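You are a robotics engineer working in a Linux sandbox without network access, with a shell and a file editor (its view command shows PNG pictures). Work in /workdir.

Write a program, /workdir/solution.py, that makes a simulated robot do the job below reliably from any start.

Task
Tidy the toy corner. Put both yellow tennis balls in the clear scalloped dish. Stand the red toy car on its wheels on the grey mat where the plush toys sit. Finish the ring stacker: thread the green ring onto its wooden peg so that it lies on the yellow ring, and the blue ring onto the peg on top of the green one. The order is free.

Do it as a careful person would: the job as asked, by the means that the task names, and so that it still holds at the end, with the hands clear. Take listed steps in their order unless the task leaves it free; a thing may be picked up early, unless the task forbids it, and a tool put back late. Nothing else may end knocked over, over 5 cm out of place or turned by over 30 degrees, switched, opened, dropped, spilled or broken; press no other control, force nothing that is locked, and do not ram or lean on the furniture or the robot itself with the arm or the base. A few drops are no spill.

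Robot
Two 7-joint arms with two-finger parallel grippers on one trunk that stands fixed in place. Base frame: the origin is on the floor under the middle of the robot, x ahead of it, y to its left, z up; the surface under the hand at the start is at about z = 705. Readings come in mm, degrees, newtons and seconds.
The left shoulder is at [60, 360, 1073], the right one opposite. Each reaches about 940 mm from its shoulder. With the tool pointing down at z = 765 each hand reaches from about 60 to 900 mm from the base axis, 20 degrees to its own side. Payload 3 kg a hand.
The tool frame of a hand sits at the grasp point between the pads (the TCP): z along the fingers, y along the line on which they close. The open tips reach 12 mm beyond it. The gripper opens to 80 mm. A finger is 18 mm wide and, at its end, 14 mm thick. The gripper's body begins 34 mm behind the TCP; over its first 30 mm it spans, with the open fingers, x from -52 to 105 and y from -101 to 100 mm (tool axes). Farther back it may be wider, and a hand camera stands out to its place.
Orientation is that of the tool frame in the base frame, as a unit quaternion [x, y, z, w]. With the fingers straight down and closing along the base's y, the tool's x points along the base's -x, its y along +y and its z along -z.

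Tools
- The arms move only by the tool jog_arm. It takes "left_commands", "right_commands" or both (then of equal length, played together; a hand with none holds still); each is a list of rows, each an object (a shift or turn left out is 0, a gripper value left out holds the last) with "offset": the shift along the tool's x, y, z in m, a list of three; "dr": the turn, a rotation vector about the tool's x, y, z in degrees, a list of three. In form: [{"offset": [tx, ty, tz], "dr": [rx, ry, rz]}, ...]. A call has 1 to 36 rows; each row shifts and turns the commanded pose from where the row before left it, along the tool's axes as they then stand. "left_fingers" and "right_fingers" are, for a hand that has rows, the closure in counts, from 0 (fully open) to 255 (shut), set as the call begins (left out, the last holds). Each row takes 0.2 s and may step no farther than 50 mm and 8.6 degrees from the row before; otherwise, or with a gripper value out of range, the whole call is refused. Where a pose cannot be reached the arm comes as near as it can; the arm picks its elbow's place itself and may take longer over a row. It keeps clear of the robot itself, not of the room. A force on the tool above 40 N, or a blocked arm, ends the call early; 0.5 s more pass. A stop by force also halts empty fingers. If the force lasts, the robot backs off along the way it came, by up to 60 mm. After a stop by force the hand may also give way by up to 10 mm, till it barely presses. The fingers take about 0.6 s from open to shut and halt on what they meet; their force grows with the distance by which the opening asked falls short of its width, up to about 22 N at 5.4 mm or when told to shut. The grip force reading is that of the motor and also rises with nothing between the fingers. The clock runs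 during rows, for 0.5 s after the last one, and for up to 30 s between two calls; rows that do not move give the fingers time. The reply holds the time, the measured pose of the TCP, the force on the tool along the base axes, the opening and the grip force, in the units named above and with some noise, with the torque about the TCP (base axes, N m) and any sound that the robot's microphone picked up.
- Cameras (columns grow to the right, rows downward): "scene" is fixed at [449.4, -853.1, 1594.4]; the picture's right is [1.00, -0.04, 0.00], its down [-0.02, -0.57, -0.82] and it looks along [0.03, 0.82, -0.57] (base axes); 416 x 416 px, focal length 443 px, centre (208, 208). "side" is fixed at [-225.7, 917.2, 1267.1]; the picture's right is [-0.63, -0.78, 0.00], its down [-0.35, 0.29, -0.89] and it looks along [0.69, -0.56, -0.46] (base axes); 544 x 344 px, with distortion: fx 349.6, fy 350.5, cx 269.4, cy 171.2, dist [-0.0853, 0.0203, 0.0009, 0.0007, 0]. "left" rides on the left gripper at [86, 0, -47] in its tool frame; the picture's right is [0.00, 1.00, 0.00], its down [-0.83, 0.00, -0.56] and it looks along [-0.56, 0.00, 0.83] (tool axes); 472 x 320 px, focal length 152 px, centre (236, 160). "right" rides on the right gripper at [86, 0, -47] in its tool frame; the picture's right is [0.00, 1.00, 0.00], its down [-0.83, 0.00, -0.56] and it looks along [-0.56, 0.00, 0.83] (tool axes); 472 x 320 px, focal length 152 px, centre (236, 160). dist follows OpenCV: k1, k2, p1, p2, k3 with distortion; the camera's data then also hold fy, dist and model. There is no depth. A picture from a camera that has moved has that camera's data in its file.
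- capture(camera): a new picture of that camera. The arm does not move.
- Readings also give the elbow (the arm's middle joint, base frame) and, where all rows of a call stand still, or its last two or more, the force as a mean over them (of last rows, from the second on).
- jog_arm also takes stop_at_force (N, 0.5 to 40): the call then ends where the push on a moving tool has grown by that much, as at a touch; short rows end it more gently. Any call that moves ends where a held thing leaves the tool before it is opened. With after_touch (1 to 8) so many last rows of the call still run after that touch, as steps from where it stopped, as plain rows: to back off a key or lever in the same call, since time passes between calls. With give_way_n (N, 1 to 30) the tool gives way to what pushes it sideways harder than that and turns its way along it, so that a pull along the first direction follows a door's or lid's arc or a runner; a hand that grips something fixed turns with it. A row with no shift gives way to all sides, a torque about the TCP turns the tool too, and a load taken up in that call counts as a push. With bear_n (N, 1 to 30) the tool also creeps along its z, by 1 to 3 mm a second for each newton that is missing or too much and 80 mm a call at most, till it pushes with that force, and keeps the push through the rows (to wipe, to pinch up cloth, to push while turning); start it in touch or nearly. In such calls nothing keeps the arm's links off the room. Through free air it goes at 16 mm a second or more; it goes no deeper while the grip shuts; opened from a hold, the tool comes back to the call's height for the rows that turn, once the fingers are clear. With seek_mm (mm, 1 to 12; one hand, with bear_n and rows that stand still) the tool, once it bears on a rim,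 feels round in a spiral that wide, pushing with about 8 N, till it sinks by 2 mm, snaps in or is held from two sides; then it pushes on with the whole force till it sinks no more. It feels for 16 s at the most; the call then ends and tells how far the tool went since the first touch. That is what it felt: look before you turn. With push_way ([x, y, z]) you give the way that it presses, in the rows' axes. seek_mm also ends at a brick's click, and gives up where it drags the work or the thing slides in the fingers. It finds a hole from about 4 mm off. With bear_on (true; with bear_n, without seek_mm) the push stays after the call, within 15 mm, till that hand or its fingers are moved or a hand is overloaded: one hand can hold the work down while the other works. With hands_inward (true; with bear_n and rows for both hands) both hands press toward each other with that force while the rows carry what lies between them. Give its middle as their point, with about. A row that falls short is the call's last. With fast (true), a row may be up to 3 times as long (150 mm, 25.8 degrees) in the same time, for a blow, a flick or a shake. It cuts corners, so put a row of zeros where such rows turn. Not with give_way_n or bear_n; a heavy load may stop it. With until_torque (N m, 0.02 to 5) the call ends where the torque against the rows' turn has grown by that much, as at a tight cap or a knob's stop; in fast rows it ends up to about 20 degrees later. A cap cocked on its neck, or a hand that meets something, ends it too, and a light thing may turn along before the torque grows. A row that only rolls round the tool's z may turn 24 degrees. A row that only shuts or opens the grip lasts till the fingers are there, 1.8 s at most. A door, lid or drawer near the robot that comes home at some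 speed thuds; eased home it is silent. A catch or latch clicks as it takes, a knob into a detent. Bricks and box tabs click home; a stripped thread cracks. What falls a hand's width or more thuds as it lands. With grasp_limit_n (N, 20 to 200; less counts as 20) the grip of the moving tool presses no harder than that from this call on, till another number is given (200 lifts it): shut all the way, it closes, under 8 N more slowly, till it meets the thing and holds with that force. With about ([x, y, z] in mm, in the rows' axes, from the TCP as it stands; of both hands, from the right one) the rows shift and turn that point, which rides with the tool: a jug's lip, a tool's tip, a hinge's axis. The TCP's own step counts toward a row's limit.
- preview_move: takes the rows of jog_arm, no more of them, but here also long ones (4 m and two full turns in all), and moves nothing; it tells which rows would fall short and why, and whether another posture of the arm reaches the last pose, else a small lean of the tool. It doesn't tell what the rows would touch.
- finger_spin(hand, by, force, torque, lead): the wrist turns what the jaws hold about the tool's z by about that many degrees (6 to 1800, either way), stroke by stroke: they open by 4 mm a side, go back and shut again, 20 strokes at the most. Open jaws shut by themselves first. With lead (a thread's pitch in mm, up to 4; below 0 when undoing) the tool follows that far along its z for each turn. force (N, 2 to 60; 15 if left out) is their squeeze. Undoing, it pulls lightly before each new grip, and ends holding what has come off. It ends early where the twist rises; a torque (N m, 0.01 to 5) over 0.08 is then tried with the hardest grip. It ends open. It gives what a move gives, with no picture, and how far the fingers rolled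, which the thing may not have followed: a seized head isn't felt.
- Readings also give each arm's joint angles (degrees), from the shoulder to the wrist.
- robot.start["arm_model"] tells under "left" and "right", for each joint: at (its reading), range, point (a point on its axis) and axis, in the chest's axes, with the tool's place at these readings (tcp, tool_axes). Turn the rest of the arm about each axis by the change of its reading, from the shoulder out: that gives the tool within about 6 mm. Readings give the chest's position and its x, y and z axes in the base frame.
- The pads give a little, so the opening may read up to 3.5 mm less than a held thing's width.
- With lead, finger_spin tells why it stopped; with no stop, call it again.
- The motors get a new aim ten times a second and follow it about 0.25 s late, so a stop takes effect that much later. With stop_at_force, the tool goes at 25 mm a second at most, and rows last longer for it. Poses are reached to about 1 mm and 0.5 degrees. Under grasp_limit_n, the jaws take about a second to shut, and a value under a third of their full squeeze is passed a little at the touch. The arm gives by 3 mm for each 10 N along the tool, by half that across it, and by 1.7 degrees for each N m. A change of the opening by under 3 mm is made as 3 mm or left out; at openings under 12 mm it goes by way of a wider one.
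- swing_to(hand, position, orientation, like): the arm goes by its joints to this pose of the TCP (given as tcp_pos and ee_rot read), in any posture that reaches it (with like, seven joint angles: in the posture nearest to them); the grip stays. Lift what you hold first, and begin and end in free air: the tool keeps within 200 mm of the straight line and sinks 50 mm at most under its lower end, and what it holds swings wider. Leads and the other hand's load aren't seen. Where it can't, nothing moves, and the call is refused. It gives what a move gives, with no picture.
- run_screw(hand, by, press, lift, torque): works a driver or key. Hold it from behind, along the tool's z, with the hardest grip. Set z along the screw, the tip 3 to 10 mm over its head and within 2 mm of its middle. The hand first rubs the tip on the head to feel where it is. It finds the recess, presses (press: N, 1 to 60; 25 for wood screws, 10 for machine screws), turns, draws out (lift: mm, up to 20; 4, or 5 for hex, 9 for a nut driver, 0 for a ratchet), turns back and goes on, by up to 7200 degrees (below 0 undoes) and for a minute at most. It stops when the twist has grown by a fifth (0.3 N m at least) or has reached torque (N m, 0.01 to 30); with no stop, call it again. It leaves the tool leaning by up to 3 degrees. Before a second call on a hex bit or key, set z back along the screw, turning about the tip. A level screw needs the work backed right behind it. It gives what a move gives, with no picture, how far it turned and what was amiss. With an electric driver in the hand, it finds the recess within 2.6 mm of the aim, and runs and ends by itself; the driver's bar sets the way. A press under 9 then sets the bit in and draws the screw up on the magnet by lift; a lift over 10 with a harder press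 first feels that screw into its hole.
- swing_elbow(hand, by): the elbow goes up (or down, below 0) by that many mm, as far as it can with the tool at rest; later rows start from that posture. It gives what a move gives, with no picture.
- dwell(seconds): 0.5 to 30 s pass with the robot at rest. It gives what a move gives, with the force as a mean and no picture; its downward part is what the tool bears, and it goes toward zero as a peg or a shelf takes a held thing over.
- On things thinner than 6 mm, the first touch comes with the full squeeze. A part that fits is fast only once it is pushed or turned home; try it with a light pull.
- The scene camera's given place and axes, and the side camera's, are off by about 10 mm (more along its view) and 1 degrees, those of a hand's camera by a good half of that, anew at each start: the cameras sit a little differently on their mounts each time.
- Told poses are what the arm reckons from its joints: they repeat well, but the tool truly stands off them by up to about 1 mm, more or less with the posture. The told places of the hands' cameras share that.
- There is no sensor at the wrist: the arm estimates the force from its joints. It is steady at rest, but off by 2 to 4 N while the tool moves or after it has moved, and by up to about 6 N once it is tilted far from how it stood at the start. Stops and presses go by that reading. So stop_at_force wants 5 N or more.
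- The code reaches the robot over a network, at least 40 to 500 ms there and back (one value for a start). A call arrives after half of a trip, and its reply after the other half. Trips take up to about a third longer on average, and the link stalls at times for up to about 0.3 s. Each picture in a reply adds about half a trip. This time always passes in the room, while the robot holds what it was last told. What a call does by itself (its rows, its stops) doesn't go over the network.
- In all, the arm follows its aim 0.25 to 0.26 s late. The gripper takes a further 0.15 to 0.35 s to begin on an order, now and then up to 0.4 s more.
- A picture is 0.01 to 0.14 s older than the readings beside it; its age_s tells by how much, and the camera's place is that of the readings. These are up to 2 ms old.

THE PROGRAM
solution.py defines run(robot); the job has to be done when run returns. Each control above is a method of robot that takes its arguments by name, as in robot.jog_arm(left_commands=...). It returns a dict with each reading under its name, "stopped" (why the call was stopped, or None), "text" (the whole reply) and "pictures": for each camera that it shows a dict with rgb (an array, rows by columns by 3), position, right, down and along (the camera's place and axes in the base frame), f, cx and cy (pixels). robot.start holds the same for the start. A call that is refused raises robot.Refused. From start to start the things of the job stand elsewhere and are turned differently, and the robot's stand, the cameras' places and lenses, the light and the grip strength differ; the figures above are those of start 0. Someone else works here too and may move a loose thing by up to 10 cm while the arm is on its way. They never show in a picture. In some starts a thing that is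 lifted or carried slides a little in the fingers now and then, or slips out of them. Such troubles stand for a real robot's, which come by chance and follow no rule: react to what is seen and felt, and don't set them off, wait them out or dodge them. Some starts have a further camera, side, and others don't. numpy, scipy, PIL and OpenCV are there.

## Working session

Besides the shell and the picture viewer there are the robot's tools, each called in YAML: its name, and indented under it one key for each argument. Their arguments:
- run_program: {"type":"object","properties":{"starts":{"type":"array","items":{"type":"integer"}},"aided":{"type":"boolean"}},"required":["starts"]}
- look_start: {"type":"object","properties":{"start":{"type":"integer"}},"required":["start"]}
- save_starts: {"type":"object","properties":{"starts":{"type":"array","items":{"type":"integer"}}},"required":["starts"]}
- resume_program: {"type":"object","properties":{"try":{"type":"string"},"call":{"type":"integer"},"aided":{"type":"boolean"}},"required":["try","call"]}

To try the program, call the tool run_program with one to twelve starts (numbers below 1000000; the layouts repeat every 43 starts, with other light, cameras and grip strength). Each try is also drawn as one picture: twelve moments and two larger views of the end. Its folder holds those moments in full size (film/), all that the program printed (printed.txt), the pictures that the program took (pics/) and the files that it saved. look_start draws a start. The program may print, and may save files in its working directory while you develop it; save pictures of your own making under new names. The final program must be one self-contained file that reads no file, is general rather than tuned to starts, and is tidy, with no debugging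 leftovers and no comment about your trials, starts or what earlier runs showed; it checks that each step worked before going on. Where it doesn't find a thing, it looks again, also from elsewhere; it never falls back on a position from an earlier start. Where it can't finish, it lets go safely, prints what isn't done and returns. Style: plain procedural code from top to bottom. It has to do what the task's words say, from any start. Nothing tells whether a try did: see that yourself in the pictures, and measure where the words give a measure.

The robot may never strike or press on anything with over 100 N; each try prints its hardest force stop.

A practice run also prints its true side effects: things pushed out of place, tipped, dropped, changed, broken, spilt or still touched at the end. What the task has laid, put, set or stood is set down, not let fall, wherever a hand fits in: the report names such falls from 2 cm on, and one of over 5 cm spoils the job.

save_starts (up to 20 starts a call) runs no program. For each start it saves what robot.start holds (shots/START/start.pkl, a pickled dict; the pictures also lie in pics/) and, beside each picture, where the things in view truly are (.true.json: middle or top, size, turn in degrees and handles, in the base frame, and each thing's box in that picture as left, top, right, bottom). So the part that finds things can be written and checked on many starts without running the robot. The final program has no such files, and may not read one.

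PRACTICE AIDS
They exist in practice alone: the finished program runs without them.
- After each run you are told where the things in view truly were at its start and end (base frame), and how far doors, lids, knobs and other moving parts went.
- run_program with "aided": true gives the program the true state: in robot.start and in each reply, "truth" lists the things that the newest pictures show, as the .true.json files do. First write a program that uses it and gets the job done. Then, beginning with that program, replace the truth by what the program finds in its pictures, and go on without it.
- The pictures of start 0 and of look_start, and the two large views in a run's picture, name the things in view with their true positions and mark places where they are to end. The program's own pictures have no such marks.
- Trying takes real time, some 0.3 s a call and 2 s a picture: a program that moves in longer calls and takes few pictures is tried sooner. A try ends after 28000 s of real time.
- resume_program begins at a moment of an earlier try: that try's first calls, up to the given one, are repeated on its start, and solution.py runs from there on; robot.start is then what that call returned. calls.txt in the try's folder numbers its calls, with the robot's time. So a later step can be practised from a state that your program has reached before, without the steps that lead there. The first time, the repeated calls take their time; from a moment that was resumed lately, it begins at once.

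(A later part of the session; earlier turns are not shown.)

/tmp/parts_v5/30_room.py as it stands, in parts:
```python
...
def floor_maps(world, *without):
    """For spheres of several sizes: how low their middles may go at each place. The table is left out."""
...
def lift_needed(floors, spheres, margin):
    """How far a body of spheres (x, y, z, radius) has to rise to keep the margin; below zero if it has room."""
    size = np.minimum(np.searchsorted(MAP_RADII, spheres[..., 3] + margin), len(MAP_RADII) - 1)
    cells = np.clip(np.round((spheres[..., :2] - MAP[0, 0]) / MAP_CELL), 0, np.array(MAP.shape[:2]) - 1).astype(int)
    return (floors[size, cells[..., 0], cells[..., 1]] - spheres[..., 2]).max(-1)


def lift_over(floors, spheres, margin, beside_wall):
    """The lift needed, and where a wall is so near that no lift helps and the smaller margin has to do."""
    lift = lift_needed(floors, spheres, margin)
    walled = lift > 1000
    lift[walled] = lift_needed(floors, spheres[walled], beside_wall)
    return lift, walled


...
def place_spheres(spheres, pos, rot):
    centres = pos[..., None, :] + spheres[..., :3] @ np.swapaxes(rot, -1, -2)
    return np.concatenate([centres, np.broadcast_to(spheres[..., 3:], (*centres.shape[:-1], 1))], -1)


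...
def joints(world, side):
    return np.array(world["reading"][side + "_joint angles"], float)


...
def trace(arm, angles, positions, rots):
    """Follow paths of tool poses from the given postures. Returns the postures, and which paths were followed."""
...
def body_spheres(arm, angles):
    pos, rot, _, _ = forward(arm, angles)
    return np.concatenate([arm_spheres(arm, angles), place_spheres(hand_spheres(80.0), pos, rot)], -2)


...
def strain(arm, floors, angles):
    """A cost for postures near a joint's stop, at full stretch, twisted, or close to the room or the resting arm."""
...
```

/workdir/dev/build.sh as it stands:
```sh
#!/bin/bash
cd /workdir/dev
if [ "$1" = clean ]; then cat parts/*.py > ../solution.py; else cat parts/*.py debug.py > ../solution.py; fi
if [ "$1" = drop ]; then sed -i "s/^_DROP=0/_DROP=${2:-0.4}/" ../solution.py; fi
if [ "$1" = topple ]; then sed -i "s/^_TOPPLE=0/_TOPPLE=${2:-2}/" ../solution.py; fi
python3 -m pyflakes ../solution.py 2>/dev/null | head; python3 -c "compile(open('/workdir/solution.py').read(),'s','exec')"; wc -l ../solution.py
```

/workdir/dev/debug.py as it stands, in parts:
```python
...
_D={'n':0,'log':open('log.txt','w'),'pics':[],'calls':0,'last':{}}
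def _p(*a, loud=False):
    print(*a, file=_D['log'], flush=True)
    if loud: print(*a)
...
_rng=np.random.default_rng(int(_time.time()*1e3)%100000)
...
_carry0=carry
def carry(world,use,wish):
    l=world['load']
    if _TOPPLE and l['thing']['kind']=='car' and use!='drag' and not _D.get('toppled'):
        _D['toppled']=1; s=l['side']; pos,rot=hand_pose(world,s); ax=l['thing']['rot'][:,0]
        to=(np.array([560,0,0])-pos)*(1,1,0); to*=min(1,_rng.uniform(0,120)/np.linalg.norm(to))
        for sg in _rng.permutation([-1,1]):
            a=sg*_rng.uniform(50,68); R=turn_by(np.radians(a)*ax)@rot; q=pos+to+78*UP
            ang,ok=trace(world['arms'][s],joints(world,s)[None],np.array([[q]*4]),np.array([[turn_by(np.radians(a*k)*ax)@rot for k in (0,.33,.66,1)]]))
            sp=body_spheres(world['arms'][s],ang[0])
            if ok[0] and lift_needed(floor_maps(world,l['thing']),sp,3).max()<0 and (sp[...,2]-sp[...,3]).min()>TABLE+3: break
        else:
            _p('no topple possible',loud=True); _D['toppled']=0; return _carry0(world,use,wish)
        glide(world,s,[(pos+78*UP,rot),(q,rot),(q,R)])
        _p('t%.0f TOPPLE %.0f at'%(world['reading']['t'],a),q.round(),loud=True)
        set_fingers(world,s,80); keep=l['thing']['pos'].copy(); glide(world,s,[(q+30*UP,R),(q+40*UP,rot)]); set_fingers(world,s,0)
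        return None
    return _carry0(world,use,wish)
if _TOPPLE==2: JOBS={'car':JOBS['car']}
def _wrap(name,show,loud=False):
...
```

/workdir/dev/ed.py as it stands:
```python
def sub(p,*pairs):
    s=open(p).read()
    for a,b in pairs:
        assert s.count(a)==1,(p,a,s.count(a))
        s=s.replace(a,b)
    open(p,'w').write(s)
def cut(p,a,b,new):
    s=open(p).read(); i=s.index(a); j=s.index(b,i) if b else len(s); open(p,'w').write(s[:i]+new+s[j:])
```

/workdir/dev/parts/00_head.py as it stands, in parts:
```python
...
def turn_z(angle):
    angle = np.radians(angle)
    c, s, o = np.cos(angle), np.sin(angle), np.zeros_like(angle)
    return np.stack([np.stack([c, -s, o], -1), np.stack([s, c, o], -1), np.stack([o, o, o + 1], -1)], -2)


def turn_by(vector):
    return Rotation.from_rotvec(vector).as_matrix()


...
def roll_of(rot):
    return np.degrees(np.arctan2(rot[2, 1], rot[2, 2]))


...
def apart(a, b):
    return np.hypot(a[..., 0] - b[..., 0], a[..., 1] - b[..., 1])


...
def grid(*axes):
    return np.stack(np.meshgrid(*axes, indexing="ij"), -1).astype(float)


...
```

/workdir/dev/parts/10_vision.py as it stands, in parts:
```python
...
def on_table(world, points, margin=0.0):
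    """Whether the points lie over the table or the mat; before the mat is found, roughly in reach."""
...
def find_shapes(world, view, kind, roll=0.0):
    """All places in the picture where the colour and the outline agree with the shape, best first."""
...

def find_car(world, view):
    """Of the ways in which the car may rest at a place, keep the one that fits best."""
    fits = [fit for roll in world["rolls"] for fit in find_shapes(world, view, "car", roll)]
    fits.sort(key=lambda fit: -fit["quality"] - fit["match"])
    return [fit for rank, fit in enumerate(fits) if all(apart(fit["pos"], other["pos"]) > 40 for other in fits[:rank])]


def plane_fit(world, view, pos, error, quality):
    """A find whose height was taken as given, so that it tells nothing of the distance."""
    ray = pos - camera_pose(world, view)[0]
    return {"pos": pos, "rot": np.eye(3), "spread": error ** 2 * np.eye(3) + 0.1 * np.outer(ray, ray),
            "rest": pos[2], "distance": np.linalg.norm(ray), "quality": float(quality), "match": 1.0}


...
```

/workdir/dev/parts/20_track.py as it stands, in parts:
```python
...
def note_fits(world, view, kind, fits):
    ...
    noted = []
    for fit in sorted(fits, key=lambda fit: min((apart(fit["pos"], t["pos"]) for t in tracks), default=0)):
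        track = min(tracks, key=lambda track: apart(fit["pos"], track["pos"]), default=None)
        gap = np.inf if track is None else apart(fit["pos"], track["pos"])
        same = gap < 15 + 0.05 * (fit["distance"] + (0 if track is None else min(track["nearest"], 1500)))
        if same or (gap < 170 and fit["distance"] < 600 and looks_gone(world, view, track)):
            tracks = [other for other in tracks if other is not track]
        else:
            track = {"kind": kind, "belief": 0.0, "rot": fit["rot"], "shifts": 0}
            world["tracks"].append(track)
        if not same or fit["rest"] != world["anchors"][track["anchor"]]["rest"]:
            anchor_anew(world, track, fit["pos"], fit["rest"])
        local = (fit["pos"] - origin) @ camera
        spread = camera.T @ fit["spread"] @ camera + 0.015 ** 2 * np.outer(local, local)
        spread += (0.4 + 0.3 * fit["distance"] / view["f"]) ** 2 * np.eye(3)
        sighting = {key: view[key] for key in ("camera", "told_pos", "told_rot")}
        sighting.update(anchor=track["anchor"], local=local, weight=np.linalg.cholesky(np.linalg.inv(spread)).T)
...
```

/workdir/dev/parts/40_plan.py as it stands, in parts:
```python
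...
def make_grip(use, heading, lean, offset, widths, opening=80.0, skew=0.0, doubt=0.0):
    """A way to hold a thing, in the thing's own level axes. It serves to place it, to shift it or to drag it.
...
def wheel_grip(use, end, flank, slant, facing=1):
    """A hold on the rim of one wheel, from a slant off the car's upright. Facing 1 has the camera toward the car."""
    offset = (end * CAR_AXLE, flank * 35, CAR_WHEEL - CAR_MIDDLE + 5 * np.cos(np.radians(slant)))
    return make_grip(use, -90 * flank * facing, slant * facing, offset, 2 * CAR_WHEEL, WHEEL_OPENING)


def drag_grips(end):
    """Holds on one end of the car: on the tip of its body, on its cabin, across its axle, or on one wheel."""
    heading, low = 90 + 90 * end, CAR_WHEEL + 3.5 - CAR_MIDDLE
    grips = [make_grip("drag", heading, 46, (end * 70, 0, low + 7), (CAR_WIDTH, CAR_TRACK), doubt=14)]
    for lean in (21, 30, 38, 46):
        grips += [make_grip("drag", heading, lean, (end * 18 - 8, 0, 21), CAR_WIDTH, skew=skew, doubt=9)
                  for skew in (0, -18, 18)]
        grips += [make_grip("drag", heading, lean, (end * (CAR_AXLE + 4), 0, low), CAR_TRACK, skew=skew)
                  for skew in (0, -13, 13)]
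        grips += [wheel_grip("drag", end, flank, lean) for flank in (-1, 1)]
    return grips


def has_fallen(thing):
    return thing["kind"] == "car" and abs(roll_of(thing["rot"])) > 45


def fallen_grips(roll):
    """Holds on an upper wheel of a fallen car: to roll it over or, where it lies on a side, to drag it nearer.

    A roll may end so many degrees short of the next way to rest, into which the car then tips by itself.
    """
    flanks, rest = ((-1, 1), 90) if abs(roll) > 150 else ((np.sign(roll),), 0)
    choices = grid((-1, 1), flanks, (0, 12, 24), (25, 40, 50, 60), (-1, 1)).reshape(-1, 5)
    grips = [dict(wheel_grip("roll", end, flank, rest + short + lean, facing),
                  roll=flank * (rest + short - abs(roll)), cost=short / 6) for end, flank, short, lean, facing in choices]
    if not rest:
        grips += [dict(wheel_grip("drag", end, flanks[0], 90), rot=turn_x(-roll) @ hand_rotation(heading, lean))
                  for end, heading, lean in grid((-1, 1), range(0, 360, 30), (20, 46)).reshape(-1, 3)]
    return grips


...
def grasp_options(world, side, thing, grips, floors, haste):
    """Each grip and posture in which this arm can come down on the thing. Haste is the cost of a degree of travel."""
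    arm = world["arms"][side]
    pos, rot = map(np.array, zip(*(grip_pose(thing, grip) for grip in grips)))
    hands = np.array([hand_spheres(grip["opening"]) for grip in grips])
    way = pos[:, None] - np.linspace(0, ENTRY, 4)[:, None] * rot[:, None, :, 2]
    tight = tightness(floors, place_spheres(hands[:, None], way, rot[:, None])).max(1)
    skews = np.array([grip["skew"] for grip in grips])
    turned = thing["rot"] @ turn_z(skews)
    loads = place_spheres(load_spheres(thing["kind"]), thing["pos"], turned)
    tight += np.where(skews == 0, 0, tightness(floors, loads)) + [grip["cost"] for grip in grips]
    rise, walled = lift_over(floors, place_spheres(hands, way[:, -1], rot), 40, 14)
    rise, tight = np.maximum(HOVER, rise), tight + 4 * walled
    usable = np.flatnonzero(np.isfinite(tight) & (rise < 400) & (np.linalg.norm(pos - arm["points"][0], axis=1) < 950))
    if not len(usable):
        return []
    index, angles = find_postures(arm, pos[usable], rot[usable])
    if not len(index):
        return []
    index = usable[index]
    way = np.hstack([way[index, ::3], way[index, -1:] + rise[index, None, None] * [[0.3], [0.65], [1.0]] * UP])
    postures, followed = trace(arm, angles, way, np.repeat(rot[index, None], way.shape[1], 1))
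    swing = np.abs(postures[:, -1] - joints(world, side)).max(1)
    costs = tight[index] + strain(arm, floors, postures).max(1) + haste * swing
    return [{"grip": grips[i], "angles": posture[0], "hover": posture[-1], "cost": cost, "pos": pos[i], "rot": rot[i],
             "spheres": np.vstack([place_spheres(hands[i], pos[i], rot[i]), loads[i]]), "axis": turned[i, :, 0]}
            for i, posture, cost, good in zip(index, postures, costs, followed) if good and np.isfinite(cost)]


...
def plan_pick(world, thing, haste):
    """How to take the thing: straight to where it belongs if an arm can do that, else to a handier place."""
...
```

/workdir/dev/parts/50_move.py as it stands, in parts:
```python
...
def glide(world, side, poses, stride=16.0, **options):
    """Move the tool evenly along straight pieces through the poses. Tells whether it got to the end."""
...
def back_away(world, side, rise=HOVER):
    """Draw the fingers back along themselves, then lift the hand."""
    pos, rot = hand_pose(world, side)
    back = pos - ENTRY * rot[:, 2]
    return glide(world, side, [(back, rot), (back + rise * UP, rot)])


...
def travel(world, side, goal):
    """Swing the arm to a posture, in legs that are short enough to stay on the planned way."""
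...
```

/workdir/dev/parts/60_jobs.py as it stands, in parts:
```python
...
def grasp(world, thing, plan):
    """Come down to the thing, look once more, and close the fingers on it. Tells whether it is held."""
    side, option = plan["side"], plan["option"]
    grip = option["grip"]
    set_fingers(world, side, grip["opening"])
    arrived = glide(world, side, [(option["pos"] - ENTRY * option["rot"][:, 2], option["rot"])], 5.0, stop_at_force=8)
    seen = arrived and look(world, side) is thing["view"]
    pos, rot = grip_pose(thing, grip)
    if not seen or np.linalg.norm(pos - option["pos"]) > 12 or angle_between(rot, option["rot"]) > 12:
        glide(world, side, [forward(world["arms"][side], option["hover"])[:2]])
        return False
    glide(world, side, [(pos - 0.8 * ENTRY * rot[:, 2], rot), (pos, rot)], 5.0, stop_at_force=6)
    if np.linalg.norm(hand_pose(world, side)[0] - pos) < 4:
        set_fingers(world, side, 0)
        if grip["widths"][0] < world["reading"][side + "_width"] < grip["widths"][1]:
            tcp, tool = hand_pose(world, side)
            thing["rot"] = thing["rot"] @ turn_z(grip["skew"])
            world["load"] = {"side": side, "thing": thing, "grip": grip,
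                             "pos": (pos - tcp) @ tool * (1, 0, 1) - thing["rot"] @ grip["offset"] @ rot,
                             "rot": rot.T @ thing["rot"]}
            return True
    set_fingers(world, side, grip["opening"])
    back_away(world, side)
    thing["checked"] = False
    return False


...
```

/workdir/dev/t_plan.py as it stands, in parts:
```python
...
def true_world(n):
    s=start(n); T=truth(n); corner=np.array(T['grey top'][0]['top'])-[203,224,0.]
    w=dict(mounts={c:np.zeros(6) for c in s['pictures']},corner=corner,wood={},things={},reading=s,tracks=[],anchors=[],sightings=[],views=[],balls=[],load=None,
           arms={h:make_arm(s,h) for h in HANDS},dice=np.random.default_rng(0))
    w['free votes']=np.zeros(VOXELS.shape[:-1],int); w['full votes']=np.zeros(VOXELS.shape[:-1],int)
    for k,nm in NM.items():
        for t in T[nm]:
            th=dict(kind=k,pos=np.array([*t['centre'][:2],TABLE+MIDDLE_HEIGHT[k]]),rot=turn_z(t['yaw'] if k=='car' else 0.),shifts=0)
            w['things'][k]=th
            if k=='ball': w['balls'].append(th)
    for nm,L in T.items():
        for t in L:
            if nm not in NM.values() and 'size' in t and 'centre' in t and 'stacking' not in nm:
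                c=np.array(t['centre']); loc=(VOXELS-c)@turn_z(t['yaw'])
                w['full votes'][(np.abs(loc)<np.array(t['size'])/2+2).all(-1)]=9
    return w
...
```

```bash
cd /workdir/dev; python3 - <<'E'
from ed import *
cut('parts/10_vision.py','def find_car(','def plane_fit','''def find_car(world, view):
    """Of the ways in which the car may rest at a place, keep the best. A fallen one needs a near, clear view."""
    fits = [fit for roll in world["rolls"] if not roll or view["camera"] in HANDS
            for fit in find_shapes(world, view, "car", roll)
            if not roll or (fit["distance"] < 450 and fit["quality"] + fit["match"] > 1.45)]
    fits.sort(key=lambda fit: -fit["quality"] - fit["match"])
    return [fit for rank, fit in enumerate(fits) if all(apart(fit["pos"], other["pos"]) > 40 for other in fits[:rank])]


''')
sub('parts/40_plan.py',('''    grips = [dict(wheel_grip("roll", end, flank, rest + short + lean, facing),
                  roll=flank * (rest + short - abs(roll)), cost=short / 6) for end, flank, short, lean, facing in choices]
''','''    grips = [dict(wheel_grip("roll", end, flank, rest + short + lean, facing), cost=short / 6,
                  roll=flank * (rest + short - abs(roll))) for end, flank, short, lean, facing in choices]
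'''))
cut('debug.py',"        to=(np.array([560,0,0])","        _p('t%.0f TOPPLE","""        fl=floor_maps(world,l['thing']); arm=world['arms'][s]
        for k in range(300):
            a=_rng.choice([-1,1])*_rng.uniform(56,62); r1=turn_z(_rng.uniform(-1,1)*min(k,70))@rot; ax=(r1@l['rot'])[:,0]
            q=np.r_[pos[:2]+_rng.uniform(-1,1,2)*min(10+2*k,200),TABLE+84]; hi=q+110*UP
            Rs=[turn_by(np.radians(a*f)*ax)@r1 for f in (0,.33,.66,1)]; R=Rs[-1]
            if lift_needed(fl,np.array([[*q[:2],TABLE+20,80]]),0)>0 or not on_table(world,q,120): continue
            ang,ok=trace(arm,joints(world,s)[None],np.array([[pos+140*UP,hi,hi,hi,hi,q]]),np.array([[rot,*Rs,R]]))
            sp=body_spheres(arm,ang[0])
            if ok[0] and lift_needed(fl,sp,3).max()<0 and (sp[...,2]-sp[...,3]).min()>TABLE-3 and np.isfinite(strain(arm,fl,ang[0]).max()): break
        else:
            _p('no topple possible',loud=True); _D['toppled']=0; return _carry0(world,use,wish)
        glide(world,s,[(pos+140*UP,rot),(hi,r1),(hi,R),(q,R)])
""")
sub('debug.py',("glide(world,s,[(q+30*UP,R),(q+40*UP,rot)])","glide(world,s,[(q-25*R[:,2]+10*UP,R),(q+80*UP,R),(q+80*UP,r1)])"))
E
./build.sh topple 2; awk 'length>120' parts/*.py
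```

```text
1714 ../solution.py
```

run_program:
  starts: [1,2,3,5,14,7]
  aided: true

```text
start 1: the program ran to its end; ended at 421 s after 172 calls; force stops 0; side effects: toy car was let fall 3 cm into its place; picture: runs/034_start1/film.png
truly, at the start (base frame, mm): tennis ball middle [491.0, 268.0, 738.0], turned 142.0 degrees; clear scalloped dish middle [525.0, -105.0, 720.0], turned -113.0 degrees; tennis ball middle [320.0, 45.0, 738.0], turned -98.0 degrees; toy car middle [771.0, -117.0, 736.0], turned 64.0 degrees; grey top top [865.0, 208.0, 705.0], turned -90.0 degrees; green stacking ring middle [290.0, -300.0, 714.0], turned -7.0 degrees; ring stacker middle [698.0, -360.0, 776.0], turned 44.0 degrees; blue stacking ring middle [543.0, -378.0, 714.0], turned 98.0 degrees; yellow stacking ring middle [698.0, -360.0, 766.0], turned 44.0 degrees; orange stacking ring middle [698.0, -360.0, 748.0], turned 44.0 degrees; red stacking ring middle [698.0, -360.0, 730.0], turned 44.0 degrees; red cube block middle [630.0, -590.0, 721.0], turned -90.0 degrees; rear wheels of the red toy car middle [755.0, -150.0, 721.0], turned to 0.0 degrees (shut 0.0, open 360.0); blue cylinder block middle [608.0, -643.0, 724.0], turned -73.0 degrees
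truly, at the end (base frame, mm): tennis ball middle [491.0, 268.0, 738.0], turned 142.0 degrees; clear scalloped dish middle [525.0, -105.0, 720.0], turned -113.0 degrees; tennis ball middle [320.0, 45.0, 738.0], turned -98.0 degrees; toy car middle [927.0, -117.0, 736.0], turned 158.0 degrees; grey top top [865.0, 208.0, 705.0], turned -90.0 degrees; green stacking ring middle [290.0, -300.0, 714.0], turned -7.0 degrees; ring stacker middle [698.0, -360.0, 776.0], turned 44.0 degrees; blue stacking ring middle [543.0, -378.0, 714.0], turned 98.0 degrees
truly, parts that move: rear wheels of the red toy car turns from 0 (shut) to 360 (open) degrees: 0 at the start, -296.2 to 199.2 on the way, -295.6 at the end; shape sorter lid turns from 0 (shut) to 115 (open) degrees: -0 at the start, -0 to -0 on the way, -0 at the end; front wheels of the red toy car turns from 0 (shut) to 360 (open) degrees: 0 at the start, 0 to 228.6 on the way, 228.5 at the end
t62 grasp car right place False (0.2s)
t78 grasp car right place True (0.3s)
t86 TOPPLE -56 at [767. -95. 789.]
t93 carry place None (0.4s)
t132 grasp car right drag False (1.0s)
t182 grasp car right drag False (0.9s)
t232 grasp car right drag False (0.9s)
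t280 grasp car right drag False (0.7s)
t294 plan_pick car@[ 925. -117.  736.] NONE (1.6s)
t306 approach car FAILED (9.0s)
t333 grasp car right drag False (0.9s)
t377 grasp car right drag False (0.9s)
t415 grasp car right drag False (0.9s)
Not done: the red car is not on the mat
end t421 pics 37 cpu 118

start 2: the program ran to its end; ended at 184 s after 71 calls; force stops 0; side effects: none; picture: runs/034_start2/film.png
truly, at the start (base frame, mm): tennis ball middle [583.0, 736.0, 738.0], turned 127.0 degrees; clear scalloped dish middle [542.0, 432.0, 720.0], turned -27.0 degrees; tennis ball middle [380.0, 745.0, 738.0], turned 74.0 degrees; toy car middle [896.0, 246.0, 736.0], turned -128.0 degrees; grey top top [865.0, 658.0, 705.0], turned -90.0 degrees; green stacking ring middle [293.0, 89.0, 714.0], turned 152.0 degrees; ring stacker middle [548.0, 146.0, 776.0], turned 12.0 degrees; blue stacking ring middle [416.0, 80.0, 714.0], turned -90.0 degrees; yellow stacking ring middle [548.0, 146.0, 766.0], turned 12.0 degrees; orange stacking ring middle [548.0, 146.0, 748.0], turned 12.0 degrees; red stacking ring middle [548.0, 146.0, 730.0], turned 12.0 degrees; red cube block middle [630.0, -140.0, 721.0], turned -90.0 degrees; blue cylinder block middle [608.0, -193.0, 724.0], turned -73.0 degrees; shape sorter lid middle [763.0, -215.0, 794.0], turned to -0.0 degrees (shut 0.0, open 115.0); yellow triangle block middle [635.0, -243.0, 724.0], turned -56.0 degrees; shape sorter box middle [765.0, -215.0, 747.0], turned -90.0 degrees
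truly, at the end (base frame, mm): tennis ball middle [583.0, 736.0, 738.0], turned 127.0 degrees; clear scalloped dish middle [542.0, 432.0, 720.0], turned -27.0 degrees; tennis ball middle [380.0, 745.0, 738.0], turned 74.0 degrees; toy car middle [809.0, 585.0, 736.0], turned -13.0 degrees; grey top top [865.0, 658.0, 705.0], turned -90.0 degrees; green stacking ring middle [293.0, 89.0, 714.0], turned 152.0 degrees; ring stacker middle [548.0, 146.0, 776.0], turned 12.0 degrees; blue stacking ring middle [416.0, 80.0, 714.0], turned -90.0 degrees; glockenspiel mallet middle [512.0, -470.0, 713.0], turned -90.0 degrees; toy glockenspiel middle [600.0, -470.0, 718.0], turned -90.0 degrees
truly, parts that move: shape sorter lid turns from 0 (shut) to 115 (open) degrees: -0 at the start, -0 to -0 on the way, -0 at the end; front wheels of the red toy car turns from 0 (shut) to 360 (open) degrees: 0 at the start, -0.2 to 190.8 on the way, 186.9 at the end; rear wheels of the red toy car turns from 0 (shut) to 360 (open) degrees: 0 at the start, -223.1 to 0 on the way, -218.1 at the end
t62 grasp car left shift True (0.3s)
t69 TOPPLE 57 at [889. 244. 789.]
t77 carry shift None (0.3s)
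t117 grasp car left shift True (2.6s)
t164 grasp car left place True (1.0s)
end t184 pics 18 cpu 50

start 3: the program ran to its end; ended at 112 s after 49 calls; force stops 0; side effects: none; picture: runs/034_start3/film.png
truly, at the start (base frame, mm): tennis ball middle [582.0, 672.0, 738.0], turned -165.0 degrees; clear scalloped dish middle [500.0, 407.0, 720.0], turned -90.0 degrees; tennis ball middle [351.0, 622.0, 738.0], turned 130.0 degrees; toy car middle [920.0, 219.0, 736.0], turned -152.0 degrees; grey top top [865.0, 559.0, 705.0], turned -90.0 degrees; green stacking ring middle [344.0, 170.0, 714.0], turned -96.0 degrees; ring stacker middle [675.0, -18.0, 776.0], turned 143.0 degrees; blue stacking ring middle [500.0, 109.0, 714.0], turned -138.0 degrees; yellow stacking ring middle [675.0, -18.0, 766.0], turned 143.0 degrees; orange stacking ring middle [675.0, -18.0, 748.0], turned 143.0 degrees; red stacking ring middle [675.0, -18.0, 730.0], turned 143.0 degrees
truly, at the end (base frame, mm): tennis ball middle [582.0, 672.0, 738.0], turned -165.0 degrees; clear scalloped dish middle [500.0, 407.0, 720.0], turned -90.0 degrees; tennis ball middle [351.0, 622.0, 738.0], turned 130.0 degrees; toy car middle [771.0, 497.0, 736.0], turned -81.0 degrees; grey top top [865.0, 559.0, 705.0], turned -90.0 degrees; green stacking ring middle [344.0, 170.0, 714.0], turned -96.0 degrees; ring stacker middle [675.0, -18.0, 776.0], turned 143.0 degrees; blue stacking ring middle [500.0, 109.0, 714.0], turned -138.0 degrees; glockenspiel mallet middle [512.0, -570.0, 713.0], turned -90.0 degrees
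truly, parts that move: left birch drawer slides from 0 (shut) to 304 (open) mm: 0 at the start, 0 to 0 on the way, 0 at the end; shape sorter lid turns from 0 (shut) to 115 (open) degrees: -0 at the start, -0 to -0 on the way, -0 at the end; front wheels of the red toy car turns from 0 (shut) to 360 (open) degrees: 0 at the start, -570.8 to 0.2 on the way, -570.8 at the end; rear wheels of the red toy car turns from 0 (shut) to 360 (open) degrees: 0 at the start, -1448.9 to 0 on the way, -1448.9 at the end
t55 grasp car left place True (0.3s)
t60 STOP jog_arm car z178 the held thing left the tool; the commanded pose i
t60 TOPPLE -56 at [868. 188. 789.]
t69 carry place None (0.4s)
t91 forget car@[871. 190. 736.] (0.0s)
t91 plan_pick car@[774. 476. 736.] NONE (0.4s)
t97 approach car FAILED (4.8s)
end t112 pics 13 cpu 35

start 5: the program ran to its end; ended at 141 s after 55 calls; force stops 0; side effects: none; picture: runs/034_start5/film.png
truly, at the start (base frame, mm): tennis ball middle [591.0, 396.0, 738.0], turned -97.0 degrees; clear scalloped dish middle [648.0, 98.0, 720.0], turned -78.0 degrees; tennis ball middle [321.0, 418.0, 738.0], turned -38.0 degrees; toy car middle [902.0, 95.0, 736.0], turned 23.0 degrees; grey top top [865.0, 458.0, 705.0], turned -90.0 degrees; green stacking ring middle [385.0, 65.0, 714.0], turned -99.0 degrees; ring stacker middle [781.0, -135.0, 776.0], turned 134.0 degrees; blue stacking ring middle [530.0, -109.0, 714.0], turned 38.0 degrees; yellow stacking ring middle [781.0, -135.0, 766.0], turned 134.0 degrees; orange stacking ring middle [781.0, -135.0, 748.0], turned 134.0 degrees; red cube block middle [630.0, -340.0, 721.0], turned -90.0 degrees; red stacking ring middle [781.0, -135.0, 730.0], turned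 134.0 degrees; blue cylinder block middle [608.0, -393.0, 724.0], turned -73.0 degrees; shape sorter lid middle [763.0, -415.0, 794.0], turned to -0.0 degrees (shut 0.0, open 115.0); yellow triangle block middle [635.0, -443.0, 724.0], turned -56.0 degrees
truly, at the end (base frame, mm): tennis ball middle [591.0, 396.0, 738.0], turned -97.0 degrees; clear scalloped dish middle [648.0, 98.0, 720.0], turned -78.0 degrees; tennis ball middle [321.0, 418.0, 738.0], turned -38.0 degrees; toy car middle [817.0, 387.0, 736.0], turned -16.0 degrees; grey top top [865.0, 458.0, 705.0], turned -90.0 degrees; green stacking ring middle [385.0, 65.0, 714.0], turned -99.0 degrees; ring stacker middle [781.0, -135.0, 776.0], turned 134.0 degrees; blue stacking ring middle [530.0, -109.0, 714.0], turned 38.0 degrees; green hexagon block middle [608.0, -499.0, 724.0], turned -39.0 degrees
truly, parts that move: shape sorter lid turns from 0 (shut) to 115 (open) degrees: -0 at the start, -0 to -0 on the way, -0 at the end; rear wheels of the red toy car turns from 0 (shut) to 360 (open) degrees: 0 at the start, -131.9 to 0 on the way, -123.9 at the end; front wheels of the red toy car turns from 0 (shut) to 360 (open) degrees: 0 at the start, -2.4 to 39.9 on the way, 37.6 at the end
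t64 grasp car left shift True (0.2s)
t72 TOPPLE 57 at [867. 115. 789.]
t79 carry shift None (0.4s)
t109 grasp car left place True (1.0s)
end t141 pics 15 cpu 38

start 14: the program ran to its end; ended at 197 s after 72 calls; force stops 0; side effects: none; picture: runs/034_start14/film.png
truly, at the start (base frame, mm): tennis ball middle [489.0, 321.0, 738.0], turned -141.0 degrees; clear scalloped dish middle [641.0, -109.0, 720.0], turned -171.0 degrees; tennis ball middle [393.0, -57.0, 738.0], turned 51.0 degrees; toy car middle [790.0, -398.0, 736.0], turned 67.0 degrees; grey top top [865.0, 208.0, 705.0], turned -90.0 degrees; green stacking ring middle [377.0, -361.0, 714.0], turned -126.0 degrees; ring stacker middle [647.0, -401.0, 776.0], turned 89.0 degrees; blue stacking ring middle [518.0, -348.0, 714.0], turned -80.0 degrees; yellow stacking ring middle [647.0, -401.0, 766.0], turned 89.0 degrees; orange stacking ring middle [647.0, -401.0, 748.0], turned 89.0 degrees; red stacking ring middle [647.0, -401.0, 730.0], turned 89.0 degrees; grey plush raccoon middle [1019.0, 176.0, 795.0]; left birch drawer middle [381.0, -306.0, 591.0], slid to 0.0 (shut 0.0, open 304.0); red plush dog middle [1017.0, 356.0, 808.0]; red cube block middle [630.0, -590.0, 721.0], turned -90.0 degrees
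truly, at the end (base frame, mm): tennis ball middle [489.0, 321.0, 738.0], turned -141.0 degrees; clear scalloped dish middle [641.0, -109.0, 720.0], turned -171.0 degrees; tennis ball middle [393.0, -57.0, 738.0], turned 51.0 degrees; toy car middle [773.0, 136.0, 736.0], turned -168.0 degrees; grey top top [865.0, 208.0, 705.0], turned -90.0 degrees; green stacking ring middle [377.0, -361.0, 714.0], turned -126.0 degrees; ring stacker middle [647.0, -401.0, 776.0], turned 89.0 degrees; blue stacking ring middle [518.0, -348.0, 714.0], turned -80.0 degrees; yellow stacking ring middle [647.0, -401.0, 766.0], turned 89.0 degrees
truly, parts that move: left birch drawer slides from 0 (shut) to 304 (open) mm: 0 at the start, 0 to 0 on the way, 0 at the end; rear wheels of the red toy car turns from 0 (shut) to 360 (open) degrees: 0 at the start, -596.4 to 0 on the way, -596.2 at the end; shape sorter lid turns from 0 (shut) to 115 (open) degrees: -0 at the start, -0 to -0 on the way, -0 at the end; front wheels of the red toy car turns from 0 (shut) to 360 (open) degrees: 0 at the start, 0 to 216.2 on the way, 214.2 at the end
t69 grasp car right place True (0.4s)
t76 TOPPLE -58 at [ 802. -400.  789.]
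t84 carry place None (0.3s)
t90 plan_pick car@[ 867. -424.  736.] NONE (1.6s)
t98 approach car FAILED (5.4s)
t98 plan_pick car@[ 867. -424.  736.] NONE (1.6s)
t108 approach car FAILED (5.3s)
t108 plan_pick car@[ 867. -425.  736.] NONE (1.7s)
t115 approach car FAILED (5.4s)
t115 plan_pick car@[ 867. -425.  736.] NONE (1.6s)
t129 approach car FAILED (5.2s)
t159 grasp car right place True (2.5s)
end t197 pics 19 cpu 66

start 7: the program ran to its end; ended at 185 s after 76 calls; force stops 0; side effects: none; picture: runs/034_start7/film.png
truly, at the start (base frame, mm): tennis ball middle [642.0, 303.0, 738.0], turned 168.0 degrees; clear scalloped dish middle [598.0, -79.0, 720.0], turned 168.0 degrees; tennis ball middle [362.0, 293.0, 738.0], turned -72.0 degrees; toy car middle [906.0, -163.0, 736.0], turned 87.0 degrees; grey top top [915.0, 208.0, 705.0], turned -90.0 degrees; green stacking ring middle [300.0, -155.0, 714.0], turned -174.0 degrees; ring stacker middle [865.0, -359.0, 776.0], turned -115.0 degrees; blue stacking ring middle [537.0, -374.0, 714.0], turned 68.0 degrees; yellow stacking ring middle [865.0, -359.0, 766.0], turned -115.0 degrees; orange stacking ring middle [865.0, -359.0, 748.0], turned -115.0 degrees; red stacking ring middle [865.0, -359.0, 730.0], turned -115.0 degrees; red cube block middle [680.0, -590.0, 721.0], turned -90.0 degrees; rear wheels of the red toy car middle [904.0, -199.0, 721.0], turned to 0.0 degrees (shut 0.0, open 360.0); blue cylinder block middle [658.0, -643.0, 724.0], turned -73.0 degrees; front wheels of the red toy car middle [908.0, -127.0, 721.0], turned to 0.0 degrees (shut 0.0, open 360.0)
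truly, at the end (base frame, mm): tennis ball middle [642.0, 303.0, 738.0], turned 168.0 degrees; clear scalloped dish middle [598.0, -79.0, 720.0], turned 168.0 degrees; tennis ball middle [362.0, 293.0, 738.0], turned -72.0 degrees; toy car middle [808.0, 92.0, 736.0], turned 24.0 degrees; grey top top [915.0, 208.0, 705.0], turned -90.0 degrees; green stacking ring middle [300.0, -155.0, 714.0], turned -174.0 degrees; ring stacker middle [865.0, -359.0, 776.0], turned -115.0 degrees; blue stacking ring middle [537.0, -374.0, 714.0], turned 68.0 degrees
truly, parts that move: rear wheels of the red toy car turns from 0 (shut) to 360 (open) degrees: 0 at the start, -675.3 to 1.9 on the way, -673.7 at the end; front wheels of the red toy car turns from 0 (shut) to 360 (open) degrees: 0 at the start, -0.7 to 370.7 on the way, 370.5 at the end; shape sorter lid turns from 0 (shut) to 115 (open) degrees: -0 at the start, -0 to -0 on the way, -0 at the end
t69 grasp car right drag True (0.3s)
t100 grasp car right place True (0.4s)
t106 TOPPLE -61 at [ 777. -249.  789.]
t114 carry place None (0.3s)
t143 grasp car right place True (1.5s)
end t185 pics 18 cpu 45
```

```bash
cd /workdir/runs; sed -n '/TOPPLE/,$p' 034_start1/log.txt | cut -c1-230 | head -64
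```

```text
t86 TOPPLE -56 at [767. -95. 789.]
  #38 t87 jog_arm r 1 0 p [767.  -94.4 788.3] q [-2, 56, 23, 89, 128, 29, -48]  F [0.8, -1.2, 1.3] w 80.0  
  #39 t92 jog_arm r 18  p [766.3 -94.5 868.9] q [5, 47, 12, 86, 57, 44, 68]  F [0.0, -1.6, 0.6] w 80.0  
  #40 t93 jog_arm r 1 255 p [766.5 -94.9 869.1] q [5, 47, 12, 86, 58, 44, 68]  F [0.6, -1.5, 0.2] w 0.0  
t93 carry place None (0.4s)
  #41 t95 jog_arm r 1 0 p [766.5 -94.9 869.1] q [5, 47, 12, 86, 58, 44, 68]  F [0.7, -1.5, 0.2] w 79.6  
  #42 t97 jog_arm r 10  p [ 761.4 -132.4 1001.7] q [2, 32, 10, 91, 53, 53, 75]  F [1.7, 0.9, 1.3] w 79.6  
  #43 t100 dwell r   p [ 761.4 -132.2 1001.8] q [2, 32, 10, 91, 53, 53, 75]  F [1.7, 1.0, 1.4] w 79.6  
 #44 look 11 right ma(q0.82 d425)@[661. -16. 705.] di(q0.61 d443)[-1.4 -1. ] ca(q0.98 d409)[-1.3 -0.2]y0 r0 ba(q0.63 d598)[-0.2 -0.3] ba(q0.79 d601)[-0.3  0. ]
      moved toy car [766.0, -48.0, 736.0] -> [926.0, -117.0, 736.0]
t100 plan_pick car@[ 925. -117.  736.] right drag c43.1 head -9 lean 46 -> [ 795. -175.  736.] (1.6s)
  #45 t108 swing_to r   p [ 803.1 -179.9  920. ] q [10, 41, 2, 86, 18, 40, 17] dq 1 F [-2.0, -0.5, -0.6] w 79.6  
  #46 t110 swing_to r   p [ 846.3 -172.4  890. ] q [19, 49, -6, 80, -17, 27, -42] dq 2 F [0.8, -1.4, 0.4] w 79.6  
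  #47 t112 swing_to r   p [852.1 -96.9 859.1] q [28, 57, -15, 75, -49, 14, -102] dq 1 F [-0.2, 0.0, -0.1] w 79.6  
 #48 look 12 right ca(q1.00 d234)[-1.6 -0.2]y-1 r0
t112 plan_pick car@[ 924. -117.  736.] right drag c41.6 head -10 lean 46 -> [ 795. -175.  736.] (1.7s)
  #49 t118 jog_arm r 1  p [851.9 -95.6 858.9] q [29, 58, -16, 75, -50, 14, -100]  F [-0.7, -1.4, -0.5] w 79.6  
  #50 t122 jog_arm r 20  p [852.  -95.3 759.8] q [29, 71, -19, 65, -51, 11, -94]  F [-0.4, -0.4, 1.8] w 79.6  
 #51 look 13 right ca(q0.99 d139)[-1.2 -0.1]y-1 r0
  #52 t126 jog_arm r 11  p [ 887.7 -101.3  724.3] q [21, 88, -10, 38, -43, 20, -109]  F [-2.8, 1.1, 0.6] w 79.6  
  #53 t128 jog_arm r 1 255 p [ 887.6 -101.9  723.7] q [21, 88, -10, 38, -44, 20, -109]  F [-1.0, 0.6, -0.1] w 66.2  
  #54 t129 jog_arm r 1 0 p [ 887.4 -101.8  724.7] q [22, 87, -10, 39, -44, 20, -109]  F [-0.5, -0.3, 0.5] w 80.0  
  #55 t132 jog_arm r 10  p [851.9 -96.9 858.4] q [28, 57, -14, 74, -51, 15, -101]  F [-1.2, 0.0, -1.2] w 80.0  
t132 grasp car right drag False (1.0s)
  #56 t135 swing_to r   p [ 865.  -114.9  852.8] q [13, 59, 4, 71, -33, 19, -147] dq 1 F [-1.0, 1.1, -0.4] w 80.0  
  #57 t137 swing_to r   p [ 885.8 -139.8  887.2] q [-1, 60, 22, 68, -14, 22, -193] dq 0 F [-0.4, 0.4, -0.3] w 80.0  
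 #58 look 14 right ma(q0.44 d396)@[661. -16. 705.] ca(q1.00 d249)[-2.6 -0.4]y-0 r0
t137 check_on car True (3.0s)
t137 plan_pick car@[ 924. -117.  736.] right drag c35.7 head 68 lean 46 -> [ 795. -115.  736.] (1.7s)
  #59 t143 swing_to r   p [ 881.5 -154.4  874.7] q [0, 60, 20, 68, -1, 26, -138] dq 1 F [0.0, -0.3, -1.0] w 80.0  
  #60 t145 swing_to r   p [ 876.4 -164.5  864.7] q [0, 60, 18, 67, 11, 30, -83] dq 2 F [0.4, -0.4, 1.3] w 80.0  
  #61 t148 swing_to r   p [ 870.8 -169.6  858.1] q [0, 60, 17, 67, 22, 34, -27] dq 1 F [0.3, -0.5, 0.9] w 80.0  
  #62 t150 swing_to r   p [ 866.4 -170.4  856.1] q [-1, 60, 16, 66, 34, 37, 29] dq 0 F [0.4, -1.1, 0.7] w 80.0  
  #63 t152 swing_to r   p [ 863.7 -168.7  858.6] q [0, 60, 14, 66, 46, 41, 85] dq 1 F [-0.2, 0.8, 0.0] w 80.0  
 #64 look 15 right ma(q0.78 d360)@[661. -16. 705.] di(q0.39 d417)[-1.3 -0.7] ca(q0.95 d236)[-2.4 -0.6]y0 r0
t152 plan_pick car@[ 925. -118.  736.] right drag c56.5 head -9 lean 46 -> [ 795. -190.  736.] (1.7s)
  #65 t157 swing_to r   p [ 867.2 -211.   843.9] q [3, 58, 8, 69, 22, 34, 39] dq 0 F [0.7, 0.2, 0.2] w 80.0  
  #66 t159 swing_to r   p [ 877.5 -240.4  853.3] q [5, 56, 4, 72, -4, 27, -5] dq 2 F [-0.2, -0.3, 1.9] w 80.0  
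  #67 t161 swing_to r   p [ 873.4 -178.1  856.5] q [17, 57, -6, 74, -26, 20, -53] dq 1 F [1.1, -0.4, -0.1] w 80.0  
  #68 t163 swing_to r   p [852.  -97.5 859.1] q [28, 57, -15, 75, -50, 14, -101] dq 1 F [2.1, 0.2, 0.9] w 80.0  
 #69 look 16 right ca(q0.99 d235)[-2.2 -0.8]y-0 r0
t163 plan_pick car@[ 925. -118.  736.] right drag c41.8 head -9 lean 46 -> [ 795. -190.  736.] (1.5s)
  #70 t168 jog_arm r 1  p [851.8 -96.3 859.1] q [28, 57, -15, 75, -50, 14, -101]  F [1.6, -1.3, 0.2] w 80.0  
  #71 t173 jog_arm r 20  p [852.7 -95.8 758.5] q [29, 72, -19, 64, -51, 12, -94]  F [0.5, -1.4, 0.9] w 80.0  
 #72 look 17 right ca(q0.99 d138)[-2.1 -0.7]y-0 r0
  #73 t176 jog_arm r 10  p [ 887.8 -102.   725.5] q [21, 87, -11, 39, -44, 19, -108]  F [-3.3, -0.3, 2.1] w 80.0  
  #74 t178 jog_arm r 1 255 p [ 887.6 -101.7  725.2] q [22, 87, -11, 39, -44, 19, -108]  F [-2.9, -0.2, 1.4] w 66.5  
  #75 t179 jog_arm r 1 0 p [ 887.6 -101.7  725.2] q [22, 87, -11, 39, -44, 19, -108]  F [-2.9, -0.2, 1.4] w 80.0  
  #76 t182 jog_arm r 10  p [851.9 -97.2 859. ] q [28, 57, -15, 75, -52, 14, -100]  F [-0.9, 0.1, -0.8] w 80.0  
t182 grasp car right drag False (0.9s)
  #77 t185 swing_to r   p [ 864.9 -115.1  852.4] q [12, 59, 5, 71, -36, 19, -145] dq 3 F [-1.0, 1.9, -0.9] w 80.0  
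  #78 t187 swing_to r   p [ 885.8 -139.9  887.6] q [-1, 60, 23, 68, -16, 22, -192] dq 2 F [0.9, -1.3, 2.1] w 80.0  
 #79 look 18 right ma(q0.44 d396)@[661. -16. 705.] ca(q0.99 d249)[-2.2 -0.3]y0 r0
t187 check_on car True (3.2s)
t187 plan_pick car@[ 925. -117.  736.] right drag c34.9 head 67 lean 46 -> [ 765. -100.  736.] (1.8s)
  #80 t194 swing_to r   p [ 882.  -154.3  876. ] q [-2, 60, 22, 68, -6, 26, -135] dq 2 F [1.1, 0.0, 1.5] w 80.0  
  #81 t196 swing_to r   p [ 876.2 -163.4  865.8] q [-2, 60, 21, 68, 6, 29, -80] dq 1 F [-0.4, -1.9, -1.3] w 80.0  
  #82 t198 swing_to r   p [ 871.2 -168.4  860. ] q [-2, 60, 20, 67, 19, 33, -25] dq 0 F [0.1, -1.9, -1.0] w 80.0  
  #83 t200 swing_to r   p [ 866.5 -168.7  857.3] q [-2, 60, 18, 67, 31, 36, 30] dq 1 F [-0.3, 0.9, 0.8] w 80.0  
  #84 t202 swing_to r   p [ 864.5 -168.1  859.2] q [-2, 60, 16, 66, 44, 40, 86] dq 2 F [0.9, -1.4, -0.6] w 80.0  
 #85 look 19 right ma(q0.79 d361)@[660. -16. 705.] di(q0.39 d417)[-1.3 -0.5] ca(q0.96 d236)[-2.3 -0.3]y1 r0
t202 plan_pick car@[ 925. -117.  736.] right drag c57.0 head -9 lean 46 -> [ 795. -160.  736.] (1.6s)
  #86 t208 swing_to r   p [ 877.5 -213.   845.2] q [4, 59, 8, 69, 26, 30, 39] dq 1 F [0.1, -0.5, -0.4] w 80.0  
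  #87 t210 swing_to r   p [ 896.3 -242.3  862.2] q [8, 58, 0, 70, 8, 22, -6] dq 2 F [-1.6, 1.4, -0.7] w 80.0  
```

```bash
cd /workdir/runs; sed -n '/TOPPLE/,$p' 034_start14/log.txt | grep -v '^  #' | cut -c1-250 | head -40; sed -n '/grasp car right place False/q;p' 034_start1/log.txt | tail -8 | cut -c1-230
```

```text
t76 TOPPLE -58 at [ 802. -400.  789.]
t84 carry place None (0.3s)
t87 glide short by [ -2.2   0.3 -90.2] (0.0s)
 #38 look 9 right di(q0.45 d439)[-2.  -1.5] st(q0.53 d298)[-0.7  0.7] ca(q0.95 d280)[1.1 1.4]y1 r0 gr(q0.99 d515)[-1.1 -0.3] bl(q0.79 d414)[-0.7 -0.2]
      moved toy car [790.0, -398.0, 736.0] -> [866.0, -425.0, 736.0]
t90 plan_pick car@[ 867. -424.  736.] NONE (1.6s)
 #41 look 10 right di(q0.81 d434)[-1.9 -1.6] st(q0.80 d295)[-0.8  0.7] ca(q0.95 d334)[1.3 1.1]y1 r0 bl(q0.70 d379)[-0.8 -0.3] ma(q0.38 d524)@[660. -13. 705.]
t98 approach car FAILED (5.4s)
t98 plan_pick car@[ 867. -424.  736.] NONE (1.6s)
 #44 look 11 right di(q0.84 d485)[-1.8 -1.6] st(q0.65 d360)[-0.8  0.5] ca(q0.96 d297)[1.2 0.2]y0 r0 gr(q0.93 d587)[-1.2 -0.3] bl(q0.71 d480)[-0.9 -0.3]
t108 approach car FAILED (5.3s)
t108 plan_pick car@[ 867. -425.  736.] NONE (1.7s)
 #46 look 12 right di(q0.85 d486)[-1.8 -1.6] st(q0.55 d359)[-0.8  0.7] ca(q1.00 d297)[1.  0.5]y-0 r0 gr(q0.97 d588)[-1.1 -0.3] bl(q0.72 d479)[-0.9 -0.2]
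t115 approach car FAILED (5.4s)
t115 plan_pick car@[ 867. -425.  736.] NONE (1.6s)
 #51 look 13 right st(q0.58 d364)[-0.8  0.7] ca(q0.99 d297)[1.3 0.2]y0 r0
t129 approach car FAILED (5.2s)
t129 plan_pick car@[ 867. -425.  736.] right place c32.5 head -66 lean 43 -> [795. 107. 736.] (4.0s)
 #54 look 14 right ca(q1.00 d261)[ 1.9 -0.9]y-0 r0
t140 plan_pick car@[ 868. -426.  736.] right place c36.1 head -66 lean 43 -> [795. 107. 736.] (3.1s)
 #57 look 15 right ca(q0.96 d143)[ 1.8 -1.4]y-0 r0
t159 grasp car right place True (2.5s)
 #62 look 16 scene di(q0.87 d1020)[-1.7 -1.5] st(q0.64 d840)[-0.8  0.7] caH[ 2.2 -0.2 -0.3]y0 r-0 ba(q0.86 d1082)[-0.2  0.8] gr(q1.00 d927)[-1.1 -0.3] bl(q1.00 d906)[-0.9 -0.2] ba(q0.35 d1349)[-0.4  0.7]
      moved toy car [866.0, -425.0, 736.0] -> [817.0, -76.0, 792.0]
 #64 look 17 right caH[ 1.8  1.2 -0.4]y-0 r0
      moved toy car [817.0, -76.0, 792.0] -> [773.0, 136.0, 755.0]
t176 carry place [774.8 136.7 736. ] (3.5s)
t179 glide short by [ 0.5  0.5 13.8] (0.0s)
t179 lower True z -0.2 (0.0s)
 #68 look 18 right ca(q0.99 d241)[1.8 1. ]y-0 r0 ma(q0.56 d333)@[660. -14. 705.]
      moved toy car [773.0, 136.0, 755.0] -> [773.0, 136.0, 736.0]
 #70 look 19 right ca(q0.99 d236)[-0.9  0.4]y-0 r0 ma(q0.62 d332)@[660. -14. 705.]
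t189 check_on car True (3.5s)
end t197 pics 19 cpu 66
scene [7.9 6.3 9.7] [-0.8  1.9 -0.5] right [-3.4 -2.3  0.9] [ 0.   0.3 -0.1] left [ -0.1   1.9 -11.1] [-0.3 -0.1  0.1] side [-0.1 -1.   7.3] [-0.1 -0.1 -0.2]
  #24 t52 swing_to r   p [ 754.7 -150.8  887. ] q [2, 38, 13, 100, 60, 30, 76] dq 1 F [1.4, -0.6, 0.3] w 80.0  
 #25 look 7 right ma(q0.81 d322)@[660. -16. 705.] di(q0.52 d349)[-1.3 -1.4] ca(q0.88 d251)[-1.7 -0.1]y0 r0 ba(q0.66 d550)[-0.1  0.2]
t52 plan_pick car@[ 769. -117.  736.] right place c3.6 head 64 lean 43 -> [755. 134. 736.] (1.7s)
  #26 t55 jog_arm r 1  p [ 753.2 -150.4  887.2] q [2, 37, 13, 100, 62, 28, 76]  F [1.3, -0.3, -0.4] w 80.0  
  #27 t60 jog_arm r 21  p [ 752.7 -151.3  785.5] q [1, 50, 16, 94, 66, 24, 65]  F [2.0, -0.4, 0.4] w 80.0  
 #28 look 8 right ma(q0.57 d236)@[661. -16. 705.] ca(q0.82 d173)[-2.  -1.4]y-0 r0
      moved toy car [771.0, -117.0, 736.0] -> [766.0, -48.0, 736.0]
  #29 t62 jog_arm r 7  p [ 752.5 -150.3  887. ] q [3, 37, 13, 100, 61, 28, 76]  F [1.8, 0.3, 0.9] w 80.0  
```

```bash
cd /workdir/dev; python3 - <<'E'
from ed import *
sub('parts/40_plan.py',('''        grips += [make_grip("drag", heading, lean, (end * (CAR_AXLE + 4), 0, low), CAR_TRACK, skew=skew)
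                  for skew in (0, -13, 13)]''','''        grips += [make_grip("drag", heading, lean, (end * (CAR_AXLE + 4), 0, low), (CAR_TRACK, CAR_TRACK + 6), skew=skew)
                  for skew in (0, -13, 13)]'''.replace('''low), (CAR_TRACK, CAR_TRACK + 6), skew=skew)
                  for''','''low), (CAR_TRACK, CAR_TRACK + 6),
                            skew=skew) for''')),
('''    rise, walled = lift_over(floors, place_spheres(hands, way[:, -1], rot), 40, 14)
''','''    tight += 10 * (rot.reshape(-1, 9) @ np.reshape(thing["missed"], (-1, 9)).T > 2.99).sum(1)
    rise, walled = lift_over(floors, place_spheres(hands, way[:, -1], rot), 40, 14)
'''),
('''    """Each grip and posture in which this arm can come down on the thing. Haste is the cost of a degree of travel."""
''','''    """Each grip and posture in which this arm can come down on the thing.

    Haste is the cost of a degree of travel. A turn of the hand in which it has missed the thing before costs extra.
    """
'''))
sub('parts/20_track.py',('"rot": fit["rot"], "shifts": 0}','"rot": fit["rot"], "shifts": 0, "missed": []}'))
sub('parts/60_jobs.py',('''    back_away(world, side)
    thing["checked"] = False
''','''    back_away(world, side)
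    thing.update(checked=False, missed=thing["missed"] + [rot])
'''))
sub('t_plan.py',("shifts=0)","shifts=0,missed=[])"))
sub('debug.py',("if _TOPPLE==2: JOBS={'car':JOBS['car']}","""if _TOPPLE>=2: JOBS={'car':JOBS['car']}
_grips0=grips_for
def grips_for(thing):
    if _D.get('lay'):
        return [dict(wheel_grip('roll',e,f,l,c),roll=f*82) for e,f,l,c in grid((-1,1),(-1,1),(25,40,50,60),(-1,1)).reshape(-1,4)]
    return _grips0(thing)
_move0=move_thing
def move_thing(world,thing):
    if _TOPPLE==3 and _D.get('toppled')==1 and thing['kind']=='car' and not has_fallen(thing):
        _D['lay']=1; ok=plan_pick(world,thing,0.01) is not None
        if ok:
            _D['laid']=_D.get('laid',0)+1; _move0(world,thing); _p('LAID, roll seen',round(roll_of(thing['rot'])),thing['checked'],loud=True)
            if has_fallen(thing) or not thing['checked'] or _D['laid']>1: _D['toppled']=2
        else:
            _D['again']=_D.get('again',0)+1; _D['toppled']=0 if _D['again']<2 else 2
        _D['lay']=0
        if ok: return
    return _move0(world,thing)"""),
("for k in range(300):","for k in range(20*_D.get('again',0),300):"))
E
./build.sh topple 3; awk 'length>120' parts/*.py
```

```text
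1735 ../solution.py
```

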